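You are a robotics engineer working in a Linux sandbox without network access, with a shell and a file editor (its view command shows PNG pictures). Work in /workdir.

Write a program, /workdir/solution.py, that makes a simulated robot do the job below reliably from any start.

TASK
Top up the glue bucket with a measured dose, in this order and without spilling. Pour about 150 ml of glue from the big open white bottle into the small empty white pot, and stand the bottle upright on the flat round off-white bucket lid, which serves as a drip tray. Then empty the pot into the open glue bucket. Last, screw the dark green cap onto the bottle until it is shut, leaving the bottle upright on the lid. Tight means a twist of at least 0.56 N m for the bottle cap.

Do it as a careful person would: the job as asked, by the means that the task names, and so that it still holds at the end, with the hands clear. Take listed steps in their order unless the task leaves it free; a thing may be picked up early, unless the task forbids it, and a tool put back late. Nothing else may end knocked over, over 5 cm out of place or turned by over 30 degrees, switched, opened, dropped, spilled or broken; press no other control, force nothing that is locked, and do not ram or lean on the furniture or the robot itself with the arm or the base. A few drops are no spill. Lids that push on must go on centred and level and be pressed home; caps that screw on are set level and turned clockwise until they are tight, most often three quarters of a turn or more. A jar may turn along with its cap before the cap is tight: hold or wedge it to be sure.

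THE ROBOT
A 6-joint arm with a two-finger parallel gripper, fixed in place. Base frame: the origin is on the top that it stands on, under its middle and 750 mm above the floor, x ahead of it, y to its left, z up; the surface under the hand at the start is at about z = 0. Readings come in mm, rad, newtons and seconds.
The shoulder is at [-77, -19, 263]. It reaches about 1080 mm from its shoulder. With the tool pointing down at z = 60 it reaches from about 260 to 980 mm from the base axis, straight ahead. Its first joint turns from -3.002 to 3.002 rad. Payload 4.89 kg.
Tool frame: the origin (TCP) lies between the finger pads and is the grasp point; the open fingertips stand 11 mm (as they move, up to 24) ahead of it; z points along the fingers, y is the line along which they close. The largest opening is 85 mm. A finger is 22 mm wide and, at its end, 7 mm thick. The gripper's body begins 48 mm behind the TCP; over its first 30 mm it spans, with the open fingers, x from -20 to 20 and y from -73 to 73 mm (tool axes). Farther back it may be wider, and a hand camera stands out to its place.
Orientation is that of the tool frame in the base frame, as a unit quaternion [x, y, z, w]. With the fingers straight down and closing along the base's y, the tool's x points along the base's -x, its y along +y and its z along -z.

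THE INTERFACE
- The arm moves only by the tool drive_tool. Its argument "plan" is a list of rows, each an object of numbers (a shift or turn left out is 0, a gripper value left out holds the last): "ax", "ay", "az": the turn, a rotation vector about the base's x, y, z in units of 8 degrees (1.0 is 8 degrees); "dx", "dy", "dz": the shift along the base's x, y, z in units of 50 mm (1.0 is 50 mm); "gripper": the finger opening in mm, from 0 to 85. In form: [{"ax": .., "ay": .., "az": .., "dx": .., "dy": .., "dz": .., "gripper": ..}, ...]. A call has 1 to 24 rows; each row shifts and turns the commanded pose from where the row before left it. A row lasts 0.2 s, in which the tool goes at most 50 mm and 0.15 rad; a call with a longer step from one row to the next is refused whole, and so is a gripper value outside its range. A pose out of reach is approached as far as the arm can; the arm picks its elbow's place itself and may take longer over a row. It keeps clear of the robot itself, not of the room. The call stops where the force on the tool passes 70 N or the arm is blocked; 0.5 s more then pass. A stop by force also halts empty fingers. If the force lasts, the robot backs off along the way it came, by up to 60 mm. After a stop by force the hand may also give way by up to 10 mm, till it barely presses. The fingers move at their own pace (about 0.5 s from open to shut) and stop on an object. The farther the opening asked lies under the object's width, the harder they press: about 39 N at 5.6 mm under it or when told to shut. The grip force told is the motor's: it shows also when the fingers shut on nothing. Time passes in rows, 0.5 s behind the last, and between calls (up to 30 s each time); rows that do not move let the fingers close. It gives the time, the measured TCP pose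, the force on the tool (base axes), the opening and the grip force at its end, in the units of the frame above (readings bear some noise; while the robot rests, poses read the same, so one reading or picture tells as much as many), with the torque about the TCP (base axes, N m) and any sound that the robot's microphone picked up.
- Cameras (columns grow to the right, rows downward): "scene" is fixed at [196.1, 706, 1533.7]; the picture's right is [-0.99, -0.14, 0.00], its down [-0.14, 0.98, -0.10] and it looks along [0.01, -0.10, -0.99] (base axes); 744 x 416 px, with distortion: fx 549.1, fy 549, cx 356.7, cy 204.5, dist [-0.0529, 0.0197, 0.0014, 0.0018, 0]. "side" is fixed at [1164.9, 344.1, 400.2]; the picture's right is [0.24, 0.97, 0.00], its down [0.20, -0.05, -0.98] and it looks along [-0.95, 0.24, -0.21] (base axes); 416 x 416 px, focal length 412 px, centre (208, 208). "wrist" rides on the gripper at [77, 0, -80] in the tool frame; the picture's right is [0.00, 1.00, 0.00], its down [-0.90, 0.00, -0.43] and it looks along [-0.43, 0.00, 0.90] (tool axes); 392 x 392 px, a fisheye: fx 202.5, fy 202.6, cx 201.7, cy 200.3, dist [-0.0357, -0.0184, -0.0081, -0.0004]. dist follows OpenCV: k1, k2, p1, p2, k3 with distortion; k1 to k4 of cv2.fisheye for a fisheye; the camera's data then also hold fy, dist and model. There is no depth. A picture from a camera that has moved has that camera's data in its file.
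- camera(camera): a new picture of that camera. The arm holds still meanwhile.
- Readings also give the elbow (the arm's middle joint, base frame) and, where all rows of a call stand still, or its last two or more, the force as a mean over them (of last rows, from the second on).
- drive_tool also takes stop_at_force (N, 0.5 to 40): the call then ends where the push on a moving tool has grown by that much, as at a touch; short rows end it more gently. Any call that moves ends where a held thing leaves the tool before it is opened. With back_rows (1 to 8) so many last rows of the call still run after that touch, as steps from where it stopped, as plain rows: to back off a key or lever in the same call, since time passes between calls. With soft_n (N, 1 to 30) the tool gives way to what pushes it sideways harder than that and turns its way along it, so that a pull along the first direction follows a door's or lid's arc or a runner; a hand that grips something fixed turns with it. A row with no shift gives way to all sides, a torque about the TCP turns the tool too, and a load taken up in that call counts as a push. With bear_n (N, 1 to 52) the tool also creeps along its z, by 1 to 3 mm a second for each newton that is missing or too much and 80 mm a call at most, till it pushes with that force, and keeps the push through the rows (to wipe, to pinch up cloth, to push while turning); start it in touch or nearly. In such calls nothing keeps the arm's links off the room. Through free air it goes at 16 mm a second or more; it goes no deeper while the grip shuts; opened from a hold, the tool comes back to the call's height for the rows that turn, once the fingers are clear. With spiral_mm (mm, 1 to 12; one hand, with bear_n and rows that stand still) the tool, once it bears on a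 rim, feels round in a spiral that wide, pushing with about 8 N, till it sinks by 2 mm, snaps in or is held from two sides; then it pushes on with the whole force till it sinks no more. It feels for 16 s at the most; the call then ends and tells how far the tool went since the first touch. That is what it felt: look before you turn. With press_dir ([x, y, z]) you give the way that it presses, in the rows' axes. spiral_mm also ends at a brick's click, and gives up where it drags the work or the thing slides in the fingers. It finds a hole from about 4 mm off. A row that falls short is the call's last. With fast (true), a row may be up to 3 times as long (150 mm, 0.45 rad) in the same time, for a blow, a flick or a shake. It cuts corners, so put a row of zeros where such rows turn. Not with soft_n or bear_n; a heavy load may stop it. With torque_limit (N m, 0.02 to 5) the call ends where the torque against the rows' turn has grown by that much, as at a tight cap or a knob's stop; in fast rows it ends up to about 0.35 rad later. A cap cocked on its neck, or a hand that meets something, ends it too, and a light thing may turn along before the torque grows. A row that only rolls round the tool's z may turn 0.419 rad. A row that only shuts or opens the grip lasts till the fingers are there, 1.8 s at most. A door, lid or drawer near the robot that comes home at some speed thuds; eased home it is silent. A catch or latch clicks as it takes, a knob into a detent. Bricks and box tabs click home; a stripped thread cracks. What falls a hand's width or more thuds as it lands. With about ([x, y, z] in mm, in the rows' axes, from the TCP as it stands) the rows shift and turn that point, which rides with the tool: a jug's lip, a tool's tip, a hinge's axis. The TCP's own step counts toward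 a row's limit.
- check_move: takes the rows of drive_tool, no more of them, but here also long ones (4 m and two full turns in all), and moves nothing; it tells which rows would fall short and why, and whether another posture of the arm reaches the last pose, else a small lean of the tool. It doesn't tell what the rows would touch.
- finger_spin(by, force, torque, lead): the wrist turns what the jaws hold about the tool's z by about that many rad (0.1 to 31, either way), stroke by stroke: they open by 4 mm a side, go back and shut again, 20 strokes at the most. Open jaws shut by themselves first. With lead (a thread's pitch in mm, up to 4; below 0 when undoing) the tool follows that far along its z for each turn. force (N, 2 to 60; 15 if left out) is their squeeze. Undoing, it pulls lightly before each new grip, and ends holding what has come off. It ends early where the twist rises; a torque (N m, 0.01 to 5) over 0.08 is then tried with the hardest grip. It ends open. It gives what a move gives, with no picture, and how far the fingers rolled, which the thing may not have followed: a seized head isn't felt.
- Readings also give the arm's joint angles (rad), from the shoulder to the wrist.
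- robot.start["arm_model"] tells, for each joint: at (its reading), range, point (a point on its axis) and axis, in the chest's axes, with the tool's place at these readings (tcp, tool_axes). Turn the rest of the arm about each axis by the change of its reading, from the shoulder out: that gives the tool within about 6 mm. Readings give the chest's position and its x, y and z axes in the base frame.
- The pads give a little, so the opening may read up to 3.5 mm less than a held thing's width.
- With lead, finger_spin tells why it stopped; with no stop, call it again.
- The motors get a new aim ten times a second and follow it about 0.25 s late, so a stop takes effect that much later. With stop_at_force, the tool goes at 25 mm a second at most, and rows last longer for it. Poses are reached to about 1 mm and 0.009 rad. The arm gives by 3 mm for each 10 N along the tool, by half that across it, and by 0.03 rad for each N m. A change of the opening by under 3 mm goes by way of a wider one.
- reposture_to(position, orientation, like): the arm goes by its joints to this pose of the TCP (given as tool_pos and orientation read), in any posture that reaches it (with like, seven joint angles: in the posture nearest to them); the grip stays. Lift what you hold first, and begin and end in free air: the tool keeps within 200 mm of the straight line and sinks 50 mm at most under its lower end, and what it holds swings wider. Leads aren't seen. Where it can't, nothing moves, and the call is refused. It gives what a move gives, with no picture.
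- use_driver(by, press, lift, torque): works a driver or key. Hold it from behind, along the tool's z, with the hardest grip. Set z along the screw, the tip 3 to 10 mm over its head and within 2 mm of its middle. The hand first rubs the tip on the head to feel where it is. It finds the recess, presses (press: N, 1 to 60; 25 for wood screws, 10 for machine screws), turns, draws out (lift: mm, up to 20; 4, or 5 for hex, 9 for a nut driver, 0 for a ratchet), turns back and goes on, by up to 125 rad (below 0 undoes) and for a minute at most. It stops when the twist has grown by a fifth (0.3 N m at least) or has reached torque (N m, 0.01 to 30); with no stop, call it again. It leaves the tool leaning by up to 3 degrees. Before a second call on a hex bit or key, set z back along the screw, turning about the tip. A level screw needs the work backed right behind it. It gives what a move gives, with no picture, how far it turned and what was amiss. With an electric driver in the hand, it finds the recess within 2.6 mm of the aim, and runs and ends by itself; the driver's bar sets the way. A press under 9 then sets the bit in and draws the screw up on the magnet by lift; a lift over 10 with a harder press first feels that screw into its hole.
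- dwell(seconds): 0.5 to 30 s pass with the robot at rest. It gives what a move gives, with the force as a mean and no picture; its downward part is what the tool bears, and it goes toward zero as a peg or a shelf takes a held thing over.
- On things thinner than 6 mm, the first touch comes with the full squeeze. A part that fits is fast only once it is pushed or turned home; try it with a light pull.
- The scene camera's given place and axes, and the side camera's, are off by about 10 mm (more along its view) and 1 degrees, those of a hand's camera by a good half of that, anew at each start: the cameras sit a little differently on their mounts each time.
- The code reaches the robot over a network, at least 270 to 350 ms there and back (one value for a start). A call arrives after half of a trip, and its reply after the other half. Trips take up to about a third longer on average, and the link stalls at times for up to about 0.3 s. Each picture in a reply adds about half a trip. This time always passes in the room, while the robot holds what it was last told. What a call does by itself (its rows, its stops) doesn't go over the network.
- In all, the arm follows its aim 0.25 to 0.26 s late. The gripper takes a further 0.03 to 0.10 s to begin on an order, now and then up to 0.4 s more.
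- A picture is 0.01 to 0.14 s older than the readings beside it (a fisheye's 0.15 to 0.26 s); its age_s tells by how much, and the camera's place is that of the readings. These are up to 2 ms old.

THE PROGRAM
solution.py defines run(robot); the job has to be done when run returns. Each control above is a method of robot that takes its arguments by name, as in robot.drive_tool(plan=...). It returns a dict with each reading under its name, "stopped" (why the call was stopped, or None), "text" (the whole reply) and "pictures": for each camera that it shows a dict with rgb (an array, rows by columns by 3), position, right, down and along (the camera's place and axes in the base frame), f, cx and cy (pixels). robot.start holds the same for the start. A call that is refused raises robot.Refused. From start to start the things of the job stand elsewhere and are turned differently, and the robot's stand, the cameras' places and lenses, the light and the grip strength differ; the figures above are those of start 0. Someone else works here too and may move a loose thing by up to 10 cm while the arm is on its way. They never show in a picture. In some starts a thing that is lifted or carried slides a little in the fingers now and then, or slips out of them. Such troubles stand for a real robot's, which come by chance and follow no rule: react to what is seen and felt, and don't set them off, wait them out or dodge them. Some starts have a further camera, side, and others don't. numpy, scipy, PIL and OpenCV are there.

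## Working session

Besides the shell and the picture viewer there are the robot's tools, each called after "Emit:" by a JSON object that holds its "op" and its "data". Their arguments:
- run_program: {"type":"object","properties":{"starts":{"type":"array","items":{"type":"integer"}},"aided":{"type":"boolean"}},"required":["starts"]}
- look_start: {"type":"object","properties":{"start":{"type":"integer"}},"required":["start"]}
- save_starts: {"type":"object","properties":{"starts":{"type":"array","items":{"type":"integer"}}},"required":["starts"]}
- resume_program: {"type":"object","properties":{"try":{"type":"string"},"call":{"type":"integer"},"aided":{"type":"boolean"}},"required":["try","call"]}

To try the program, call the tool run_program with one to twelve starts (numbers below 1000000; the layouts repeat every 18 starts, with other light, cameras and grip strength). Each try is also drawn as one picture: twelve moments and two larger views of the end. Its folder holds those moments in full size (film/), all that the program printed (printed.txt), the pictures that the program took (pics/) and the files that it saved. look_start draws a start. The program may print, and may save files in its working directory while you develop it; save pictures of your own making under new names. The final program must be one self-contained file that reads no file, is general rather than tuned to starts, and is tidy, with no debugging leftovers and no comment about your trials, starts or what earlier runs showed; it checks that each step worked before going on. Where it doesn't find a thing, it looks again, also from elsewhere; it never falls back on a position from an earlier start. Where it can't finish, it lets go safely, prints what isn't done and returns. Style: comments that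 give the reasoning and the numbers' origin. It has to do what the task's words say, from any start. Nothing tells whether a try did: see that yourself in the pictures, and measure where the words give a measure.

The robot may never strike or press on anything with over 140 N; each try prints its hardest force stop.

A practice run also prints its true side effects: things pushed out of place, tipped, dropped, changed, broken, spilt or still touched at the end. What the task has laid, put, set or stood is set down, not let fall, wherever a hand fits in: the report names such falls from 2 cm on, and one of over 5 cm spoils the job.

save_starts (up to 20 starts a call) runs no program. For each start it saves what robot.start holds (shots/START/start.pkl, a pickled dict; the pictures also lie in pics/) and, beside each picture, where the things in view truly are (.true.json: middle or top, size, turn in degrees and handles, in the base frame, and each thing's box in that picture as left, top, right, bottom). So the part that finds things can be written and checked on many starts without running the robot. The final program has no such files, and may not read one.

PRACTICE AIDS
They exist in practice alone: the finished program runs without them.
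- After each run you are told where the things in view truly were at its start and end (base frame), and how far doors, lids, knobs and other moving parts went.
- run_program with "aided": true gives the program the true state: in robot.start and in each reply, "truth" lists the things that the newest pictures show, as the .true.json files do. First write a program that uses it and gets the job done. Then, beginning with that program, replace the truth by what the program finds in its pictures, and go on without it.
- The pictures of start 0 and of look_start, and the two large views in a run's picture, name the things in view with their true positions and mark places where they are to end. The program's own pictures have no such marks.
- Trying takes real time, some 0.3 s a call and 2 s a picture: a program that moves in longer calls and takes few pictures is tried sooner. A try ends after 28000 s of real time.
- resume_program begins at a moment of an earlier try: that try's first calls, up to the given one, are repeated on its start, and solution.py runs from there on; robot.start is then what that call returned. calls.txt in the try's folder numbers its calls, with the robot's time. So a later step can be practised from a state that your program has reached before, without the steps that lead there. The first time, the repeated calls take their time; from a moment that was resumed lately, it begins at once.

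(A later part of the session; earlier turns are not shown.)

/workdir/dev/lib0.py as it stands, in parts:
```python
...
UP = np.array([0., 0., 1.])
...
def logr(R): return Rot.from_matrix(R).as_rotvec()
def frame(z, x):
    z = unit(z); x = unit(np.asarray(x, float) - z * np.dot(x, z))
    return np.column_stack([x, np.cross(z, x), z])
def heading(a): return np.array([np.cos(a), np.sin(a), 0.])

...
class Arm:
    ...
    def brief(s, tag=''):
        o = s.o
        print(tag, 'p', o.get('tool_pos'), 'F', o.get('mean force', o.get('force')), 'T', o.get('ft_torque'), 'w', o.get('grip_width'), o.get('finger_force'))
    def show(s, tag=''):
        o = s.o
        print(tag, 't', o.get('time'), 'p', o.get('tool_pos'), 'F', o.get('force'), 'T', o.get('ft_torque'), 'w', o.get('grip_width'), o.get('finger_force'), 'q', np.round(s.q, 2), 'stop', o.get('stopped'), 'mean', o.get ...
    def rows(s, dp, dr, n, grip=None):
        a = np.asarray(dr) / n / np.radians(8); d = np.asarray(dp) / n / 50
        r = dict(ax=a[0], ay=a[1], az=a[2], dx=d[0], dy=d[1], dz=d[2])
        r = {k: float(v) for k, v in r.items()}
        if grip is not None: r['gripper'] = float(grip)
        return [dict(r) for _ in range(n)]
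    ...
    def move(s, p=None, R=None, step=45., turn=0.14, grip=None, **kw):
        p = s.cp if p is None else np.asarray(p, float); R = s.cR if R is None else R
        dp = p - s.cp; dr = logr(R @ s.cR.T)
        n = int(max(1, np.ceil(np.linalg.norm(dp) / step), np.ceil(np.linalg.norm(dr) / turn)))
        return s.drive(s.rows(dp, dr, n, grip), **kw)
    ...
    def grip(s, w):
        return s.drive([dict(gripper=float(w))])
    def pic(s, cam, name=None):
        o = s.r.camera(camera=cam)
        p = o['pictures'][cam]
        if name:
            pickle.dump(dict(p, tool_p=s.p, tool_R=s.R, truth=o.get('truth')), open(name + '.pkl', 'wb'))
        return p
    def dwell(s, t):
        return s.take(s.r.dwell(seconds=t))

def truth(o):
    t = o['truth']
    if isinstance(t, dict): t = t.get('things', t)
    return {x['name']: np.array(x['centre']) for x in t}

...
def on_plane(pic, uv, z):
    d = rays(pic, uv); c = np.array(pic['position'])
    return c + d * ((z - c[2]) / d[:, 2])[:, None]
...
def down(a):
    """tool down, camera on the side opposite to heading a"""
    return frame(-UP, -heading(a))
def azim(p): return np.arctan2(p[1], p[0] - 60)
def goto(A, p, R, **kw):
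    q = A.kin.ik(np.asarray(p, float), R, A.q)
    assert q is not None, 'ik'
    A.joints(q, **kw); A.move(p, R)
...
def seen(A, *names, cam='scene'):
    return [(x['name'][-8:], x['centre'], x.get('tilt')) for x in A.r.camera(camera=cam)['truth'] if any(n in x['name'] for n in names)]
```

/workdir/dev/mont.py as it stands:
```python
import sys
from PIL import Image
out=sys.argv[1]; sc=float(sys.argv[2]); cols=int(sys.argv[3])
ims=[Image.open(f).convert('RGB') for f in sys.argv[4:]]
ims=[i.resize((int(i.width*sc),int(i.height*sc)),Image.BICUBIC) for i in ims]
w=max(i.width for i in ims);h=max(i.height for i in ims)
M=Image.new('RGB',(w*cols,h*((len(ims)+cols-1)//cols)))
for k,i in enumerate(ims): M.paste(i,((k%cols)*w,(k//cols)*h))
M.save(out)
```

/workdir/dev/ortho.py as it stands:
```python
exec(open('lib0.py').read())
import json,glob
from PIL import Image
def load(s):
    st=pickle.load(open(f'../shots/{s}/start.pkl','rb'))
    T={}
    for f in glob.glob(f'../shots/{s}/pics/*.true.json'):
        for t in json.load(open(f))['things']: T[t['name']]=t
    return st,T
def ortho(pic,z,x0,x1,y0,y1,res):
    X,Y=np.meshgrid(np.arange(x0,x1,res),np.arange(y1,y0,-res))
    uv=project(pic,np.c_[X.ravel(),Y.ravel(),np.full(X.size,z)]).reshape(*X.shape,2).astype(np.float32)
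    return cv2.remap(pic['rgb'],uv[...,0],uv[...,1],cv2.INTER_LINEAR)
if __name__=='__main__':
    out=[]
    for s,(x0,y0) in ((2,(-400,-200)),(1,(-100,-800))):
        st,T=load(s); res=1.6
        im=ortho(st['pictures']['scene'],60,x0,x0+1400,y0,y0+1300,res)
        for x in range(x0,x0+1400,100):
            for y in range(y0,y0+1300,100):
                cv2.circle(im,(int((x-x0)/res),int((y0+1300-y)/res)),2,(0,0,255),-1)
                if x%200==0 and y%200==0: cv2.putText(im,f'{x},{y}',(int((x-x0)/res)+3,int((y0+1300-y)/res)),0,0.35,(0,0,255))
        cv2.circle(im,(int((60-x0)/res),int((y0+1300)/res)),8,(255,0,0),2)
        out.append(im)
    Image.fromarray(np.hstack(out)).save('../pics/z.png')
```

```bash
cd /workdir/dev; cat >> lib0.py <<'E'
def slant(a, beta):
    """tool along heading a, beta below level; camera behind/below"""
    return frame(np.cos(beta) * heading(a) - np.sin(beta) * UP, -np.sin(beta) * heading(a) - np.cos(beta) * UP)
def neck_tcp(b, R, z0=217.):
    return b + z0 * UP - 22.7 * R[:, 2] - 11 * R[:, 0]
E
cat > e8.py <<'E'
def run(robot):
    A = Arm(robot)
    T = truth(robot.start)
    b = T['glue refill bottle'] * [1, 1, 0]; pot = T['glue pot'] * [1, 1, 0]
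    blk = np.array([12, 315, 0.]); a = np.radians(175); u = heading(a)
    stand = blk - 15 * u
    dest = stand + u * (48 + 233 - 30 + 53)
    # pot
    v = -heading(azim(pot) + np.pi / 2); R = slant(azim(pot), np.radians(60))
    goto(A, [300, 550, 520], down(1.2))
    goto(A, pot + 53 * v + 250 * UP, R); A.move(pot + 53 * v + 140 * UP, grip=40); A.move(pot + 53 * v + 91 * UP, step=15); A.grip(0); A.brief('pot')
    A.move(pot + 53 * v + 130 * UP, step=10); A.dwell(5); A.brief('weigh pot'); A.pic('wrist', 'pot_held')
    A.move([350, 650, 180], R); R2 = slant(azim(dest), np.radians(60)); v2 = R2 @ R.T @ v
    A.move([-100, 600, 180], R2); A.move(dest + 53 * v2 + 180 * UP); A.move(dest + 53 * v2 + 100 * UP); A.move(dest + 53 * v2 + 80 * UP, step=2, stop_at_force=4); A.brief('pot down')
    A.grip(40); A.move(dest + 53 * v2 + 200 * UP); print(dest, seen(A, 'pot', 'refill', 'offcut', cam='wrist'))
    A.move(dest + 53 * v2 + 400 * UP, grip=85)
    # bottle
    be = np.radians(50); R = slant(azim(b), be); g = neck_tcp(b, R)
    goto(A, g + 120 * UP - 60 * heading(azim(b)), R); A.move(g - 50 * R[:, 2]); A.move(g, step=15); A.grip(0); A.brief('neck'); A.pic('wrist', 'neck')
    A.move(g + 35 * UP, step=8); A.dwell(5); A.brief('weigh')
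    R2 = slant(a, be); m = np.array([40, 470, 0.])
    A.move(neck_tcp(m, R2) + 35 * UP, R2, step=20, turn=0.08); A.move(neck_tcp(m, R2) + 80 * UP, step=15); A.move(neck_tcp(stand, R2) + 80 * UP, step=20); A.dwell(2); A.show('over')
    A.move(neck_tcp(stand, R2) + 50 * UP, step=2, stop_at_force=8); A.dwell(1); A.brief('down'); print(seen(A, 'refill', 'offcut', 'pot'))
    print(neck_tcp(stand, R2))
    A.pic('side', 's'); A.pic('wrist', 'w')
E
cat lib0.py e8.py > ../solution.py
```

```text
(no output)
```

Emit:
{"op": "run_program", "data": {"starts": [2], "aided": true}}

```text
start 2: the program ran to its end; ended at 71 s after 36 calls; force stops 0; side effects: glue bottle is still touched; picture: runs/010_start2/film.png
truly, at the start (base frame, mm): glue refill bottle middle [137.0, 880.0, 119.0], turned 99.0 degrees; glue pot middle [390.0, 830.0, 45.0], turned -63.0 degrees; bucket lid middle [280.0, 620.0, 5.0], turned -180.0 degrees; glue bucket middle [269.0, 323.0, 95.0], turned -172.0 degrees; honeycomb pad middle [399.0, 75.0, 314.0], turned -80.0 degrees; honeycomb pad middle [261.0, 93.0, 314.0], turned -83.0 degrees; honeycomb pad middle [404.0, 77.0, 284.0], turned -80.0 degrees; honeycomb pad middle [262.0, 96.0, 284.0], turned -84.0 degrees; honeycomb pad middle [405.0, 77.0, 254.0], turned -80.0 degrees; honeycomb pad middle [260.0, 93.0, 254.0], turned -82.0 degrees; honeycomb pad middle [403.0, 73.0, 224.0], turned -79.0 degrees; honeycomb pad middle [257.0, 94.0, 224.0], turned -83.0 degrees; honeycomb pad middle [408.0, 69.0, 194.0], turned -80.0 degrees; honeycomb pad middle [256.0, 96.0, 194.0], turned -83.0 degrees; honeycomb pad middle [405.0, 75.0, 164.0], turned -80.0 degrees; honeycomb pad middle [457.0, -111.0, 344.0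], turned -81.0 degrees
truly, at the end (base frame, mm): glue refill bottle middle [33.0, 358.0, 180.0], turned -170.0 degrees; glue pot middle [-285.0, 363.0, 45.0], turned -2.0 degrees; bucket lid middle [280.0, 620.0, 5.0], turned -180.0 degrees; glue bucket middle [269.0, 323.0, 95.0], turned -172.0 degrees; skew-cut two-ply offcut middle [19.0, 283.0, 30.0], turned 73.0 degrees; empty sachet middle [134.0, 448.0, 4.0], its own corners [[170.0, 462.0, 0.0], [130.0, 487.0, 3.0], [106.0, 440.0, 1.0], [139.0, 409.0, 0.0]], 95% lying open; honeycomb pad middle [262.0, 96.0, 284.0], turned -84.0 degrees; honeycomb pad middle [261.0, 93.0, 314.0], turned -83.0 degrees; honeycomb pad middle [260.0, 93.0, 254.0], turned -82.0 degrees; honeycomb pad middle [257.0, 94.0, 224.0], turned -83.0 degrees; paper scrap middle [83.0, 531.0, 2.0], turned -180.0 degrees; bucket handle middle [322.0, 330.0, 94.0], turned to -135.0 degrees (shut -135.0, open 135.0); honeycomb pad middle [256.0, 96.0, 194.0], turned -83.0 degrees; honeycomb pad middle [256.0, 99.0, 164.0], turned -84.0 degrees; paper scrap middle [115.0, 553.0, 2.0], turned -180.0 degrees; honeycomb pad middle [255.0, 87.0, 135.0], turned -83.0 degrees
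truly, parts that move: bucket handle turns from -135 (shut) to 135 (open) degrees: -135 at the start, -135 to -135 on the way, -135 at the end
pot p [439.5, 811.2, 92.2] F [-0.25, 0.42, 1.79] T [0.21, 0.19, -0.07] w 6.7 43.3
weigh pot p [439.8, 810.7, 129.2] F [-0.02, -0.07, -0.37] T [0.0, 0.0, -0.01] w 6.5 42.7
STOP stopped in row 2: the force on the tool changed by as much as was asked; the commanded pose now lies on the row's line, as far along as the tool got
pot down p [-238.2, 380.0, 102.7] F [0.9, 0.9, 4.1] T [-0.11, 0.09, 0.02] w 4.8 40.9
[-275.90026775  340.18800965    0.        ] [('l bottle', [137.0, 880.0, 119.0], 0), ('glue pot', [-285.0, 363.0, 45.0], 0), ('y offcut', [19.0, 283.0, 30.0], 0)]
neck p [135.8, 871.8, 242.0] F [0.48, -0.01, 0.41] T [-0.01, 0.0, 0.01] w 37.9 43.9
weigh p [136.3, 872.2, 276.1] F [0.05, -0.01, -11.47] T [-0.06, -0.03, 0.0] w 37.9 43.5
over t 64.7 p [37.5, 357.1, 321.8] F [0.4, 0.7, -12.1] T [-0.06, -0.04, -0.03] w 37.0 43.6 q [ 0.83 -0.3   2.17  1.41  1.03 -2.35] stop None mean [0.05, -0.12, -11.53] err [ 4.4 43.9  0.3] [ 0.5 -0.5 -0.3]
STOP stopped in row 9: the force on the tool changed by as much as was asked; the commanded pose now lies on the row's line, as far along as the tool got
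down p [38.1, 357.3, 309.3] F [0.55, 0.09, -9.15] T [-0.03, -0.12, -0.03] w 37.0 44.3
[('l bottle', [33.0, 358.0, 180.0], 2), ('glue pot', [-285.0, 363.0, 45.0], 0), ('y offcut', [19.0, 283.0, 30.0], 0)]
[ 33.08425145 313.15536702 241.45987257]
```

```bash
cd /workdir; ls runs/010_start2/pics/*.png; python3 dev/mont.py pics/z.png 1.1 4 $(ls runs/010_start2/pics/*wrist.png | tail -4) runs/010_start2/film/0[2-4]*.png $(ls runs/010_start2/pics/*side.png | tail -1); python3 -c "
from PIL import Image; print(Image.open('pics/z.png').size, Image.open('runs/010_start2/film.png').size)"
```

```text
runs/010_start2/pics/000_scene.png
runs/010_start2/pics/000_side.png
runs/010_start2/pics/000_wrist.png
runs/010_start2/pics/013_wrist.png
runs/010_start2/pics/023_wrist.png
runs/010_start2/pics/032_wrist.png
runs/010_start2/pics/044_scene.png
runs/010_start2/pics/045_side.png
runs/010_start2/pics/046_wrist.png
(2816, 914) (1280, 1000)
```

View /workdir/pics/z.png

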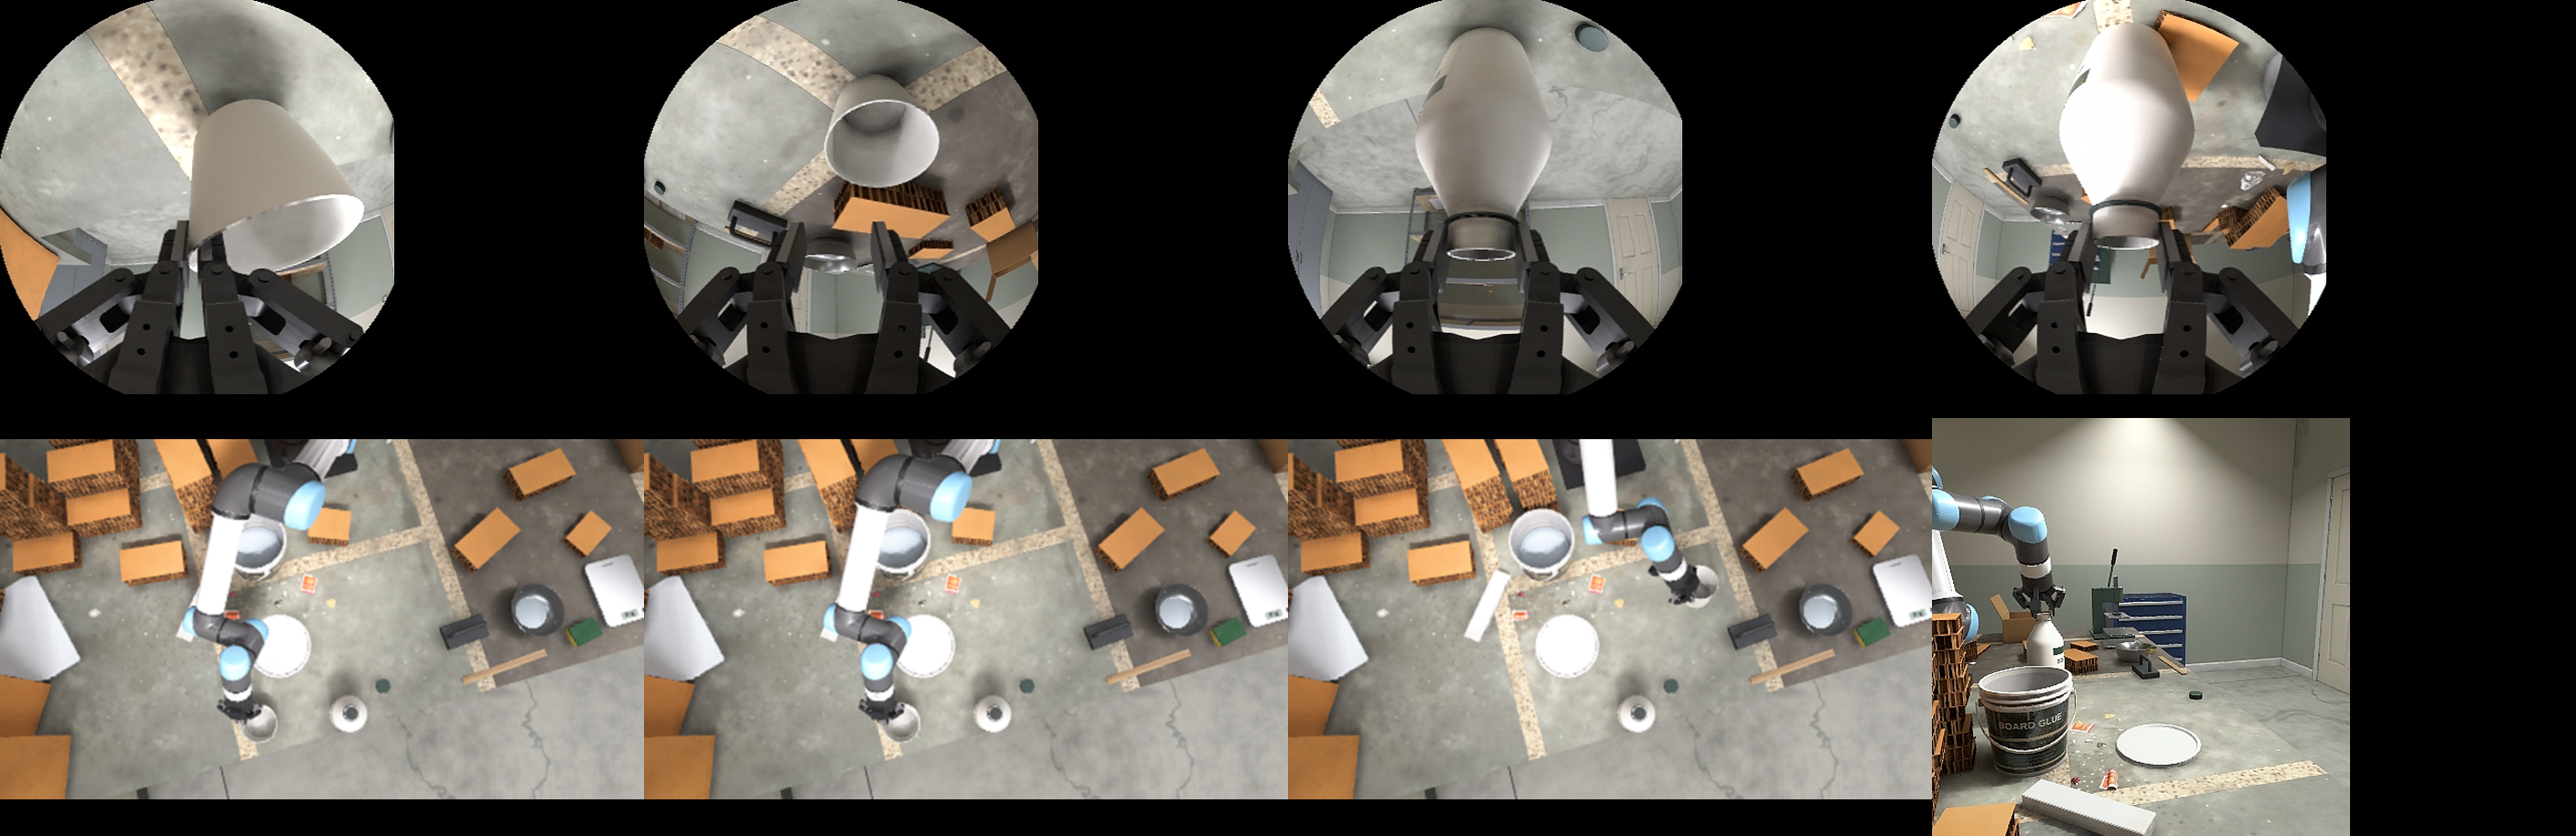

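```bash
cd /workdir/dev; cat > e9.py <<'E'
def run(robot):
    A = Arm(robot)
    def chk(p, R, tag):
        o = robot.check_move(plan=A.rows(np.asarray(p) - A.cp, logr(R @ A.cR.T), 1)); print(tag, {k: v for k, v in o.items() if k not in ('text', 'truth')}, o['text'])
    chk([33, 313, 321], A.cR, 'a')
    chk([19, 283, 321], A.cR, 'a2')
    chk([19, 283, 321], down(1.7), 'b')
    chk([19, 283, 150], down(1.7), 'c')
    chk([19, 233, 321], down(1.7), 'd')
    chk([19, 283, 321], slant(3.6, 0.9), 'e')
    chk([590, 260, 321], slant(1.3, 0.9), 'f')
E
cat lib0.py e9.py > ../solution.py
```

```text
(no output)
```

Emit:
{"op": "resume_program", "data": {"try": "010_start2", "call": 31}}

```text
start 2: the program ran to its end; ended at 67 s after 7 calls; force stops 0; side effects: glue bottle is still touched; picture: runs/011_start2/film.png
truly, at the start (base frame, mm): glue refill bottle middle [137.0, 880.0, 119.0], turned 99.0 degrees; glue pot middle [390.0, 830.0, 45.0], turned -63.0 degrees; bucket lid middle [280.0, 620.0, 5.0], turned -180.0 degrees; glue bucket middle [269.0, 323.0, 95.0], turned -172.0 degrees; honeycomb pad middle [399.0, 75.0, 314.0], turned -80.0 degrees; honeycomb pad middle [261.0, 93.0, 314.0], turned -83.0 degrees; honeycomb pad middle [404.0, 77.0, 284.0], turned -80.0 degrees; honeycomb pad middle [262.0, 96.0, 284.0], turned -84.0 degrees; honeycomb pad middle [405.0, 77.0, 254.0], turned -80.0 degrees; honeycomb pad middle [260.0, 93.0, 254.0], turned -82.0 degrees; honeycomb pad middle [403.0, 73.0, 224.0], turned -79.0 degrees; honeycomb pad middle [257.0, 94.0, 224.0], turned -83.0 degrees; honeycomb pad middle [408.0, 69.0, 194.0], turned -80.0 degrees; honeycomb pad middle [256.0, 96.0, 194.0], turned -83.0 degrees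; honeycomb pad middle [405.0, 75.0, 164.0], turned -80.0 degrees; honeycomb pad middle [457.0, -111.0, 344.0], turned -81.0 degrees
truly, at the end (base frame, mm): glue refill bottle middle [32.0, 358.0, 192.0], turned -170.0 degrees; glue pot middle [-285.0, 363.0, 45.0], turned -2.0 degrees; bucket lid middle [280.0, 620.0, 5.0], turned -180.0 degrees; glue bucket middle [269.0, 323.0, 95.0], turned -172.0 degrees; skew-cut two-ply offcut middle [19.0, 283.0, 30.0], turned 72.0 degrees; empty sachet middle [134.0, 448.0, 4.0], its own corners [[170.0, 462.0, 0.0], [130.0, 487.0, 3.0], [106.0, 440.0, 1.0], [139.0, 409.0, 0.0]], 95% lying open; honeycomb pad middle [261.0, 93.0, 314.0], turned -83.0 degrees; honeycomb pad middle [262.0, 96.0, 284.0], turned -84.0 degrees; honeycomb pad middle [260.0, 93.0, 254.0], turned -82.0 degrees; honeycomb pad middle [257.0, 94.0, 224.0], turned -83.0 degrees; honeycomb pad middle [256.0, 96.0, 194.0], turned -83.0 degrees; bucket handle middle [322.0, 330.0, 94.0], turned to -135.0 degrees (shut -135.0, open 135.0); paper scrap middle [83.0, 531.0, 2.0], turned -180.0 degrees; honeycomb pad middle [256.0, 99.0, 164.0], turned -84.0 degrees; paper scrap middle [115.0, 553.0, 2.0], turned -180.0 degrees; honeycomb pad middle [255.0, 87.0, 135.0], turned -83.0 degrees
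truly, parts that move: bucket handle turns from -135 (shut) to 135 (open) degrees: -135 at the start, -135 to -135 on the way, -135 at the end
tool turned by [-0.209, 0.017, 0.175] rad about the base axes)
a2 {'stopped': None, 'would fall short': "row 1 (row 1: the arm would meet the robot's body; short by 76.0 mm and 0.0 rad; no clear posture reaches the last pose from here; it does with the tool turned by [-0.122, 0.192, 0.122] rad about the base axes)", 'pictures': {}} would fall short: row 1 (row 1: the arm would meet the robot's body; short by 76.0 mm and 0.0 rad; no clear posture reaches the last pose from here; it does with the tool turned by [-0.122, 0.192, 0.122] rad about the base axes)
b {'stopped': None, 'would fall short': "row 1 (row 1: the arm would meet the robot's body; short by 76.0 mm and 1.501 rad; no clear posture reaches the last pose from here; it does with the tool turned by [0.035, -0.262, 0.0] rad about the base axes)", 'pictures': {}} would fall short: row 1 (row 1: the arm would meet the robot's body; short by 76.0 mm and 1.501 rad; no clear posture reaches the last pose from here; it does with the tool turned by [0.035, -0.262, 0.0] rad about the base axes)
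c {'stopped': None, 'would fall short': "row 1 (row 1: the arm would meet the robot's body; short by 188.0 mm and 1.501 rad; another posture of the arm reaches the last pose)", 'pictures': {}} would fall short: row 1 (row 1: the arm would meet the robot's body; short by 188.0 mm and 1.501 rad; another posture of the arm reaches the last pose)
d {'stopped': None, 'would fall short': "row 1 (row 1: the arm would meet the robot's body; short by 125.0 mm and 1.501 rad; no clear posture reaches the last pose from here; it does with the tool turned by [0.035, -0.262, 0.0] rad about the base axes)", 'pictures': {}} would fall short: row 1 (row 1: the arm would meet the robot's body; short by 125.0 mm and 1.501 rad; no clear posture reaches the last pose from here; it does with the tool turned by [0.035, -0.262, 0.0] rad about the base axes)
e {'stopped': None, 'would fall short': "row 1 (row 1: the arm would meet the robot's body; short by 26.0 mm and 0.192 rad; no clear posture reaches the last pose from here; it does with the tool turned by [-0.192, -0.087, 0.157] rad about the base axes)", 'pictures': {}} would fall short: row 1 (row 1: the arm would meet the robot's body; short by 26.0 mm and 0.192 rad; no clear posture reaches the last pose from here; it does with the tool turned by [-0.192, -0.087, 0.157] rad about the base axes)
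f {'stopped': None, 'every row is in reach': '', 'pictures': {}} every row is in reach
```

```bash
cd /workdir/dev; cat > t.py <<'E'
from ortho import *
st,T=load(1); print(on_plane(st['pictures']['scene'],[[241,50],[228,2]],100))
st,T=load(14); print(on_plane(st['pictures']['scene'],[[640,277],[700,283]],100))
E
python3 t.py; cat > e10.py <<'E'
def run(robot):
    A = Arm(robot)
    T = truth(robot.start)
    b = T['glue refill bottle'] * [1, 1, 0]; pot = T['glue pot'] * [1, 1, 0]
    goto(A, [600, 300, 450], down(0.6)); A.move([620, 280, 200], down(1.0))
    print([x for x in robot.camera(camera='wrist')['truth'] if 'strip' in x['name'] or 'ply' in x['name'] or (x['centre'][2] < 70 and 'pad' in x['name'])])
    A.move([650, 400, 300], down(1.0))
    blk = np.array([620, 262, 0.]); a = np.radians(78); u = heading(a)
    dest = blk + u * (233 - 30 + 53)
    def pinch(c, h):
        z = -np.cos(0.1) * UP + np.sin(0.1) * heading(h)
        R = frame(z, heading(h + np.pi / 2)); return c - 53.5 * heading(h) + 88 * UP, R
    g, R = pinch(pot, azim(pot))
    goto(A, g - 100 * R[:, 2], R); A.move(g - 40 * R[:, 2], grip=36); A.move(g, step=15); A.grip(0); A.brief('pot')
    A.move(g + 45 * UP, step=10); A.dwell(5); A.brief('weigh pot'); print([x for x in robot.camera(camera='wrist')['truth'] if 'pot' in x['name']])
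    g, R = pinch(dest, azim(dest))
    A.move(g + 45 * UP, R, step=30); A.move(g - 8 * UP, step=2, stop_at_force=3); A.brief('pot down'); print(g)
    A.grip(36); A.move(g - 100 * R[:, 2]); print(dest, seen(A, 'pot', cam='wrist'))
    A.move([500, 550, 400], down(1.), grip=85)
    be = np.radians(60); R = slant(azim(b), be); g = neck_tcp(b, R)
    goto(A, g + 80 * UP - 100 * heading(azim(b)), R); A.move(g - 50 * R[:, 2]); A.move(g, step=15); A.grip(0); A.brief('neck')
    A.move(g + 40 * UP, step=8); A.dwell(5); A.brief('weigh')
    R2 = slant(a, be); stand = blk - 48 * u
    A.move(neck_tcp(np.array([500, 470, 0.]), R2) + 40 * UP, R2, step=20, turn=0.08); A.move(A.cp + 40 * UP, step=15); A.move(neck_tcp(stand + 60 * u, R2) + 80 * UP, step=20); A.move(neck_tcp(stand, R2) + 80 * UP, step=20); A.dwell(2); A.show('over')
    A.move(neck_tcp(stand, R2) + 50 * UP, step=2, stop_at_force=8); A.dwell(1); A.brief('down'); print(seen(A, 'refill', 'ply', 'pot', cam='wrist'))
    print(neck_tcp(stand, R2))
E
cat lib0.py e10.py > ../solution.py
```

```text
[[ -82.68062381 -163.54683814  100.        ]
 [-247.1673026   -67.52663803  100.        ]]
[[ -78.32673966 -174.62528377  100.        ]
 [-129.52507655 -321.77358289  100.        ]]
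```

Emit:
{"op": "run_program", "data": {"starts": [2], "aided": true}}

```text
start 2: the program ran to its end; ended at 80 s after 36 calls; force stops 0; side effects: glue bottle is still touched; picture: runs/012_start2/film.png
truly, at the start (base frame, mm): glue refill bottle middle [137.0, 880.0, 119.0], turned 99.0 degrees; glue pot middle [390.0, 830.0, 45.0], turned -63.0 degrees; bucket lid middle [280.0, 620.0, 5.0], turned -180.0 degrees; glue bucket middle [269.0, 323.0, 95.0], turned -172.0 degrees; honeycomb pad middle [399.0, 75.0, 314.0], turned -80.0 degrees; honeycomb pad middle [261.0, 93.0, 314.0], turned -83.0 degrees; honeycomb pad middle [404.0, 77.0, 284.0], turned -80.0 degrees; honeycomb pad middle [262.0, 96.0, 284.0], turned -84.0 degrees; honeycomb pad middle [405.0, 77.0, 254.0], turned -80.0 degrees; honeycomb pad middle [260.0, 93.0, 254.0], turned -82.0 degrees; honeycomb pad middle [403.0, 73.0, 224.0], turned -79.0 degrees; honeycomb pad middle [257.0, 94.0, 224.0], turned -83.0 degrees; honeycomb pad middle [408.0, 69.0, 194.0], turned -80.0 degrees; honeycomb pad middle [256.0, 96.0, 194.0], turned -83.0 degrees; honeycomb pad middle [405.0, 75.0, 164.0], turned -80.0 degrees; honeycomb pad middle [457.0, -111.0, 344.0], turned -81.0 degrees
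truly, at the end (base frame, mm): glue refill bottle middle [609.0, 216.0, 179.0], turned 93.0 degrees; glue pot middle [590.0, 634.0, 45.0], turned -99.0 degrees; bucket lid middle [280.0, 620.0, 5.0], turned -180.0 degrees; glue bucket middle [269.0, 323.0, 95.0], turned -172.0 degrees; honeycomb pad middle [404.0, 77.0, 284.0], turned -80.0 degrees; honeycomb pad middle [399.0, 75.0, 314.0], turned -80.0 degrees; honeycomb pad middle [405.0, 77.0, 254.0], turned -80.0 degrees; honeycomb pad middle [403.0, 73.0, 224.0], turned -79.0 degrees; honeycomb pad middle [606.0, 252.0, 45.0], turned 174.0 degrees; honeycomb pad middle [408.0, 69.0, 194.0], turned -80.0 degrees; honeycomb pad middle [405.0, 75.0, 164.0], turned -80.0 degrees; two-ply block middle [708.0, -41.0, 210.0], turned 175.0 degrees; honeycomb pad middle [606.0, 254.0, 15.0], turned 173.0 degrees; two-ply block middle [722.0, 44.0, 90.0], turned 175.0 degrees; honeycomb pad middle [408.0, 75.0, 135.0], turned -80.0 degrees; honeycomb pad middle [404.0, 81.0, 105.0], turned -80.0 degrees
truly, parts that move: bucket handle turns from -135 (shut) to 135 (open) degrees: -135 at the start, -135 to -135 on the way, -135 at the end
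[{'name': 'honeycomb pad', 'centre': [606.0, 252.0, 45.0], 'size': [203.0, 106.0, 30.0], 'yaw': 174.0, 'tilt': 0, 'foot_top_z': [30.0, 60.0]}, {'name': 'honeycomb pad', 'centre': [606.0, 254.0, 15.0], 'size': [203.0, 106.0, 30.0], 'yaw': 173.0, 'tilt': 0, 'foot_top_z': [0.0, 30.0]}, {'name': 'foam strip', 'centre': [494.0, 426.0, 14.0], 'corners': [[442.0, 317.0, 20.0], [588.0, 504.0, 20.0], [547.0, 536.0, 18.0], [401.0, 349.0, 18.0]], 'top_z': 28.0}, {'name': 'two-ply block', 'centre': [722.0, 44.0, 90.0], 'size': [203.0, 106.0, 60.0], 'yaw': 175.0, 'tilt': 0, 'foot_top_z': [60.0, 120.0]}, {'name': 'two-ply block', 'centre': [723.0, 41.0, 30.0], 'size': [203.0, 106.0, 60.0], 'yaw': 175.0, 'tilt': 0, 'foot_top_z': [0.0, 60.0]}]
pot p [370.4, 780.3, 87.8] F [-0.14, -0.21, 0.88] T [0.09, -0.04, 0.03] w 5.3 41.3
weigh pot p [370.2, 780.2, 132.7] F [-0.01, -0.05, -0.26] T [-0.03, 0.01, -0.03] w 5.3 41.6
[{'name': 'glue pot', 'centre': [390.0, 828.0, 90.0], 'size': [110.0, 107.0, 90.0], 'yaw': -63.0, 'tilt': 1, 'foot_top_z': [44.0, 136.0]}]
STOP stopped in row 14: the held thing left the tool; the commanded pose is now the measured one
pot down p [630.9, 479.4, 78.7] F [0.5, 0.3, 0.7] T [0.01, -0.03, -0.01] w 0.1 35.5
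[632.17117992 478.1012438   88.        ]
[673.22539285 512.40578579   0.        ] [('glue pot', [590.0, 634.0, 45.0], 0)]
neck p [134.7, 878.8, 242.9] F [1.55, -0.35, 1.77] T [-0.03, -0.03, 0.01] w 37.9 43.7
weigh p [135.1, 879.0, 281.4] F [0.09, -0.02, -11.46] T [-0.03, 0.02, -0.01] w 37.9 43.3
over t 75.3 p [608.6, 214.9, 320.9] F [-0.1, 0.8, -10.6] T [0.01, -0.04, -0.01] w 36.9 39.2 q [-0.07  0.14  1.86  2.08  1.05 -1.41] stop None mean [-0.13, -0.04, -11.31] err [-1.   1.6 -1.3] [ 0.2 -0.2 -0.1]
STOP stopped in row 6: the force on the tool changed by as much as was asked; the commanded pose now lies on the row's line, as far along as the tool got
down p [609.2, 214.5, 314.9] F [-0.09, -0.15, -10.01] T [-0.05, 0.0, 0.0] w 36.9 39.9
[('l bottle', [609.0, 216.0, 179.0], 0), ('glue pot', [590.0, 634.0, 45.0], 0), ('ly block', [708.0, -41.0, 210.0], 0), ('ly block', [722.0, 44.0, 90.0], 0)]
[609.64106602 213.26504728 242.15877667]
```

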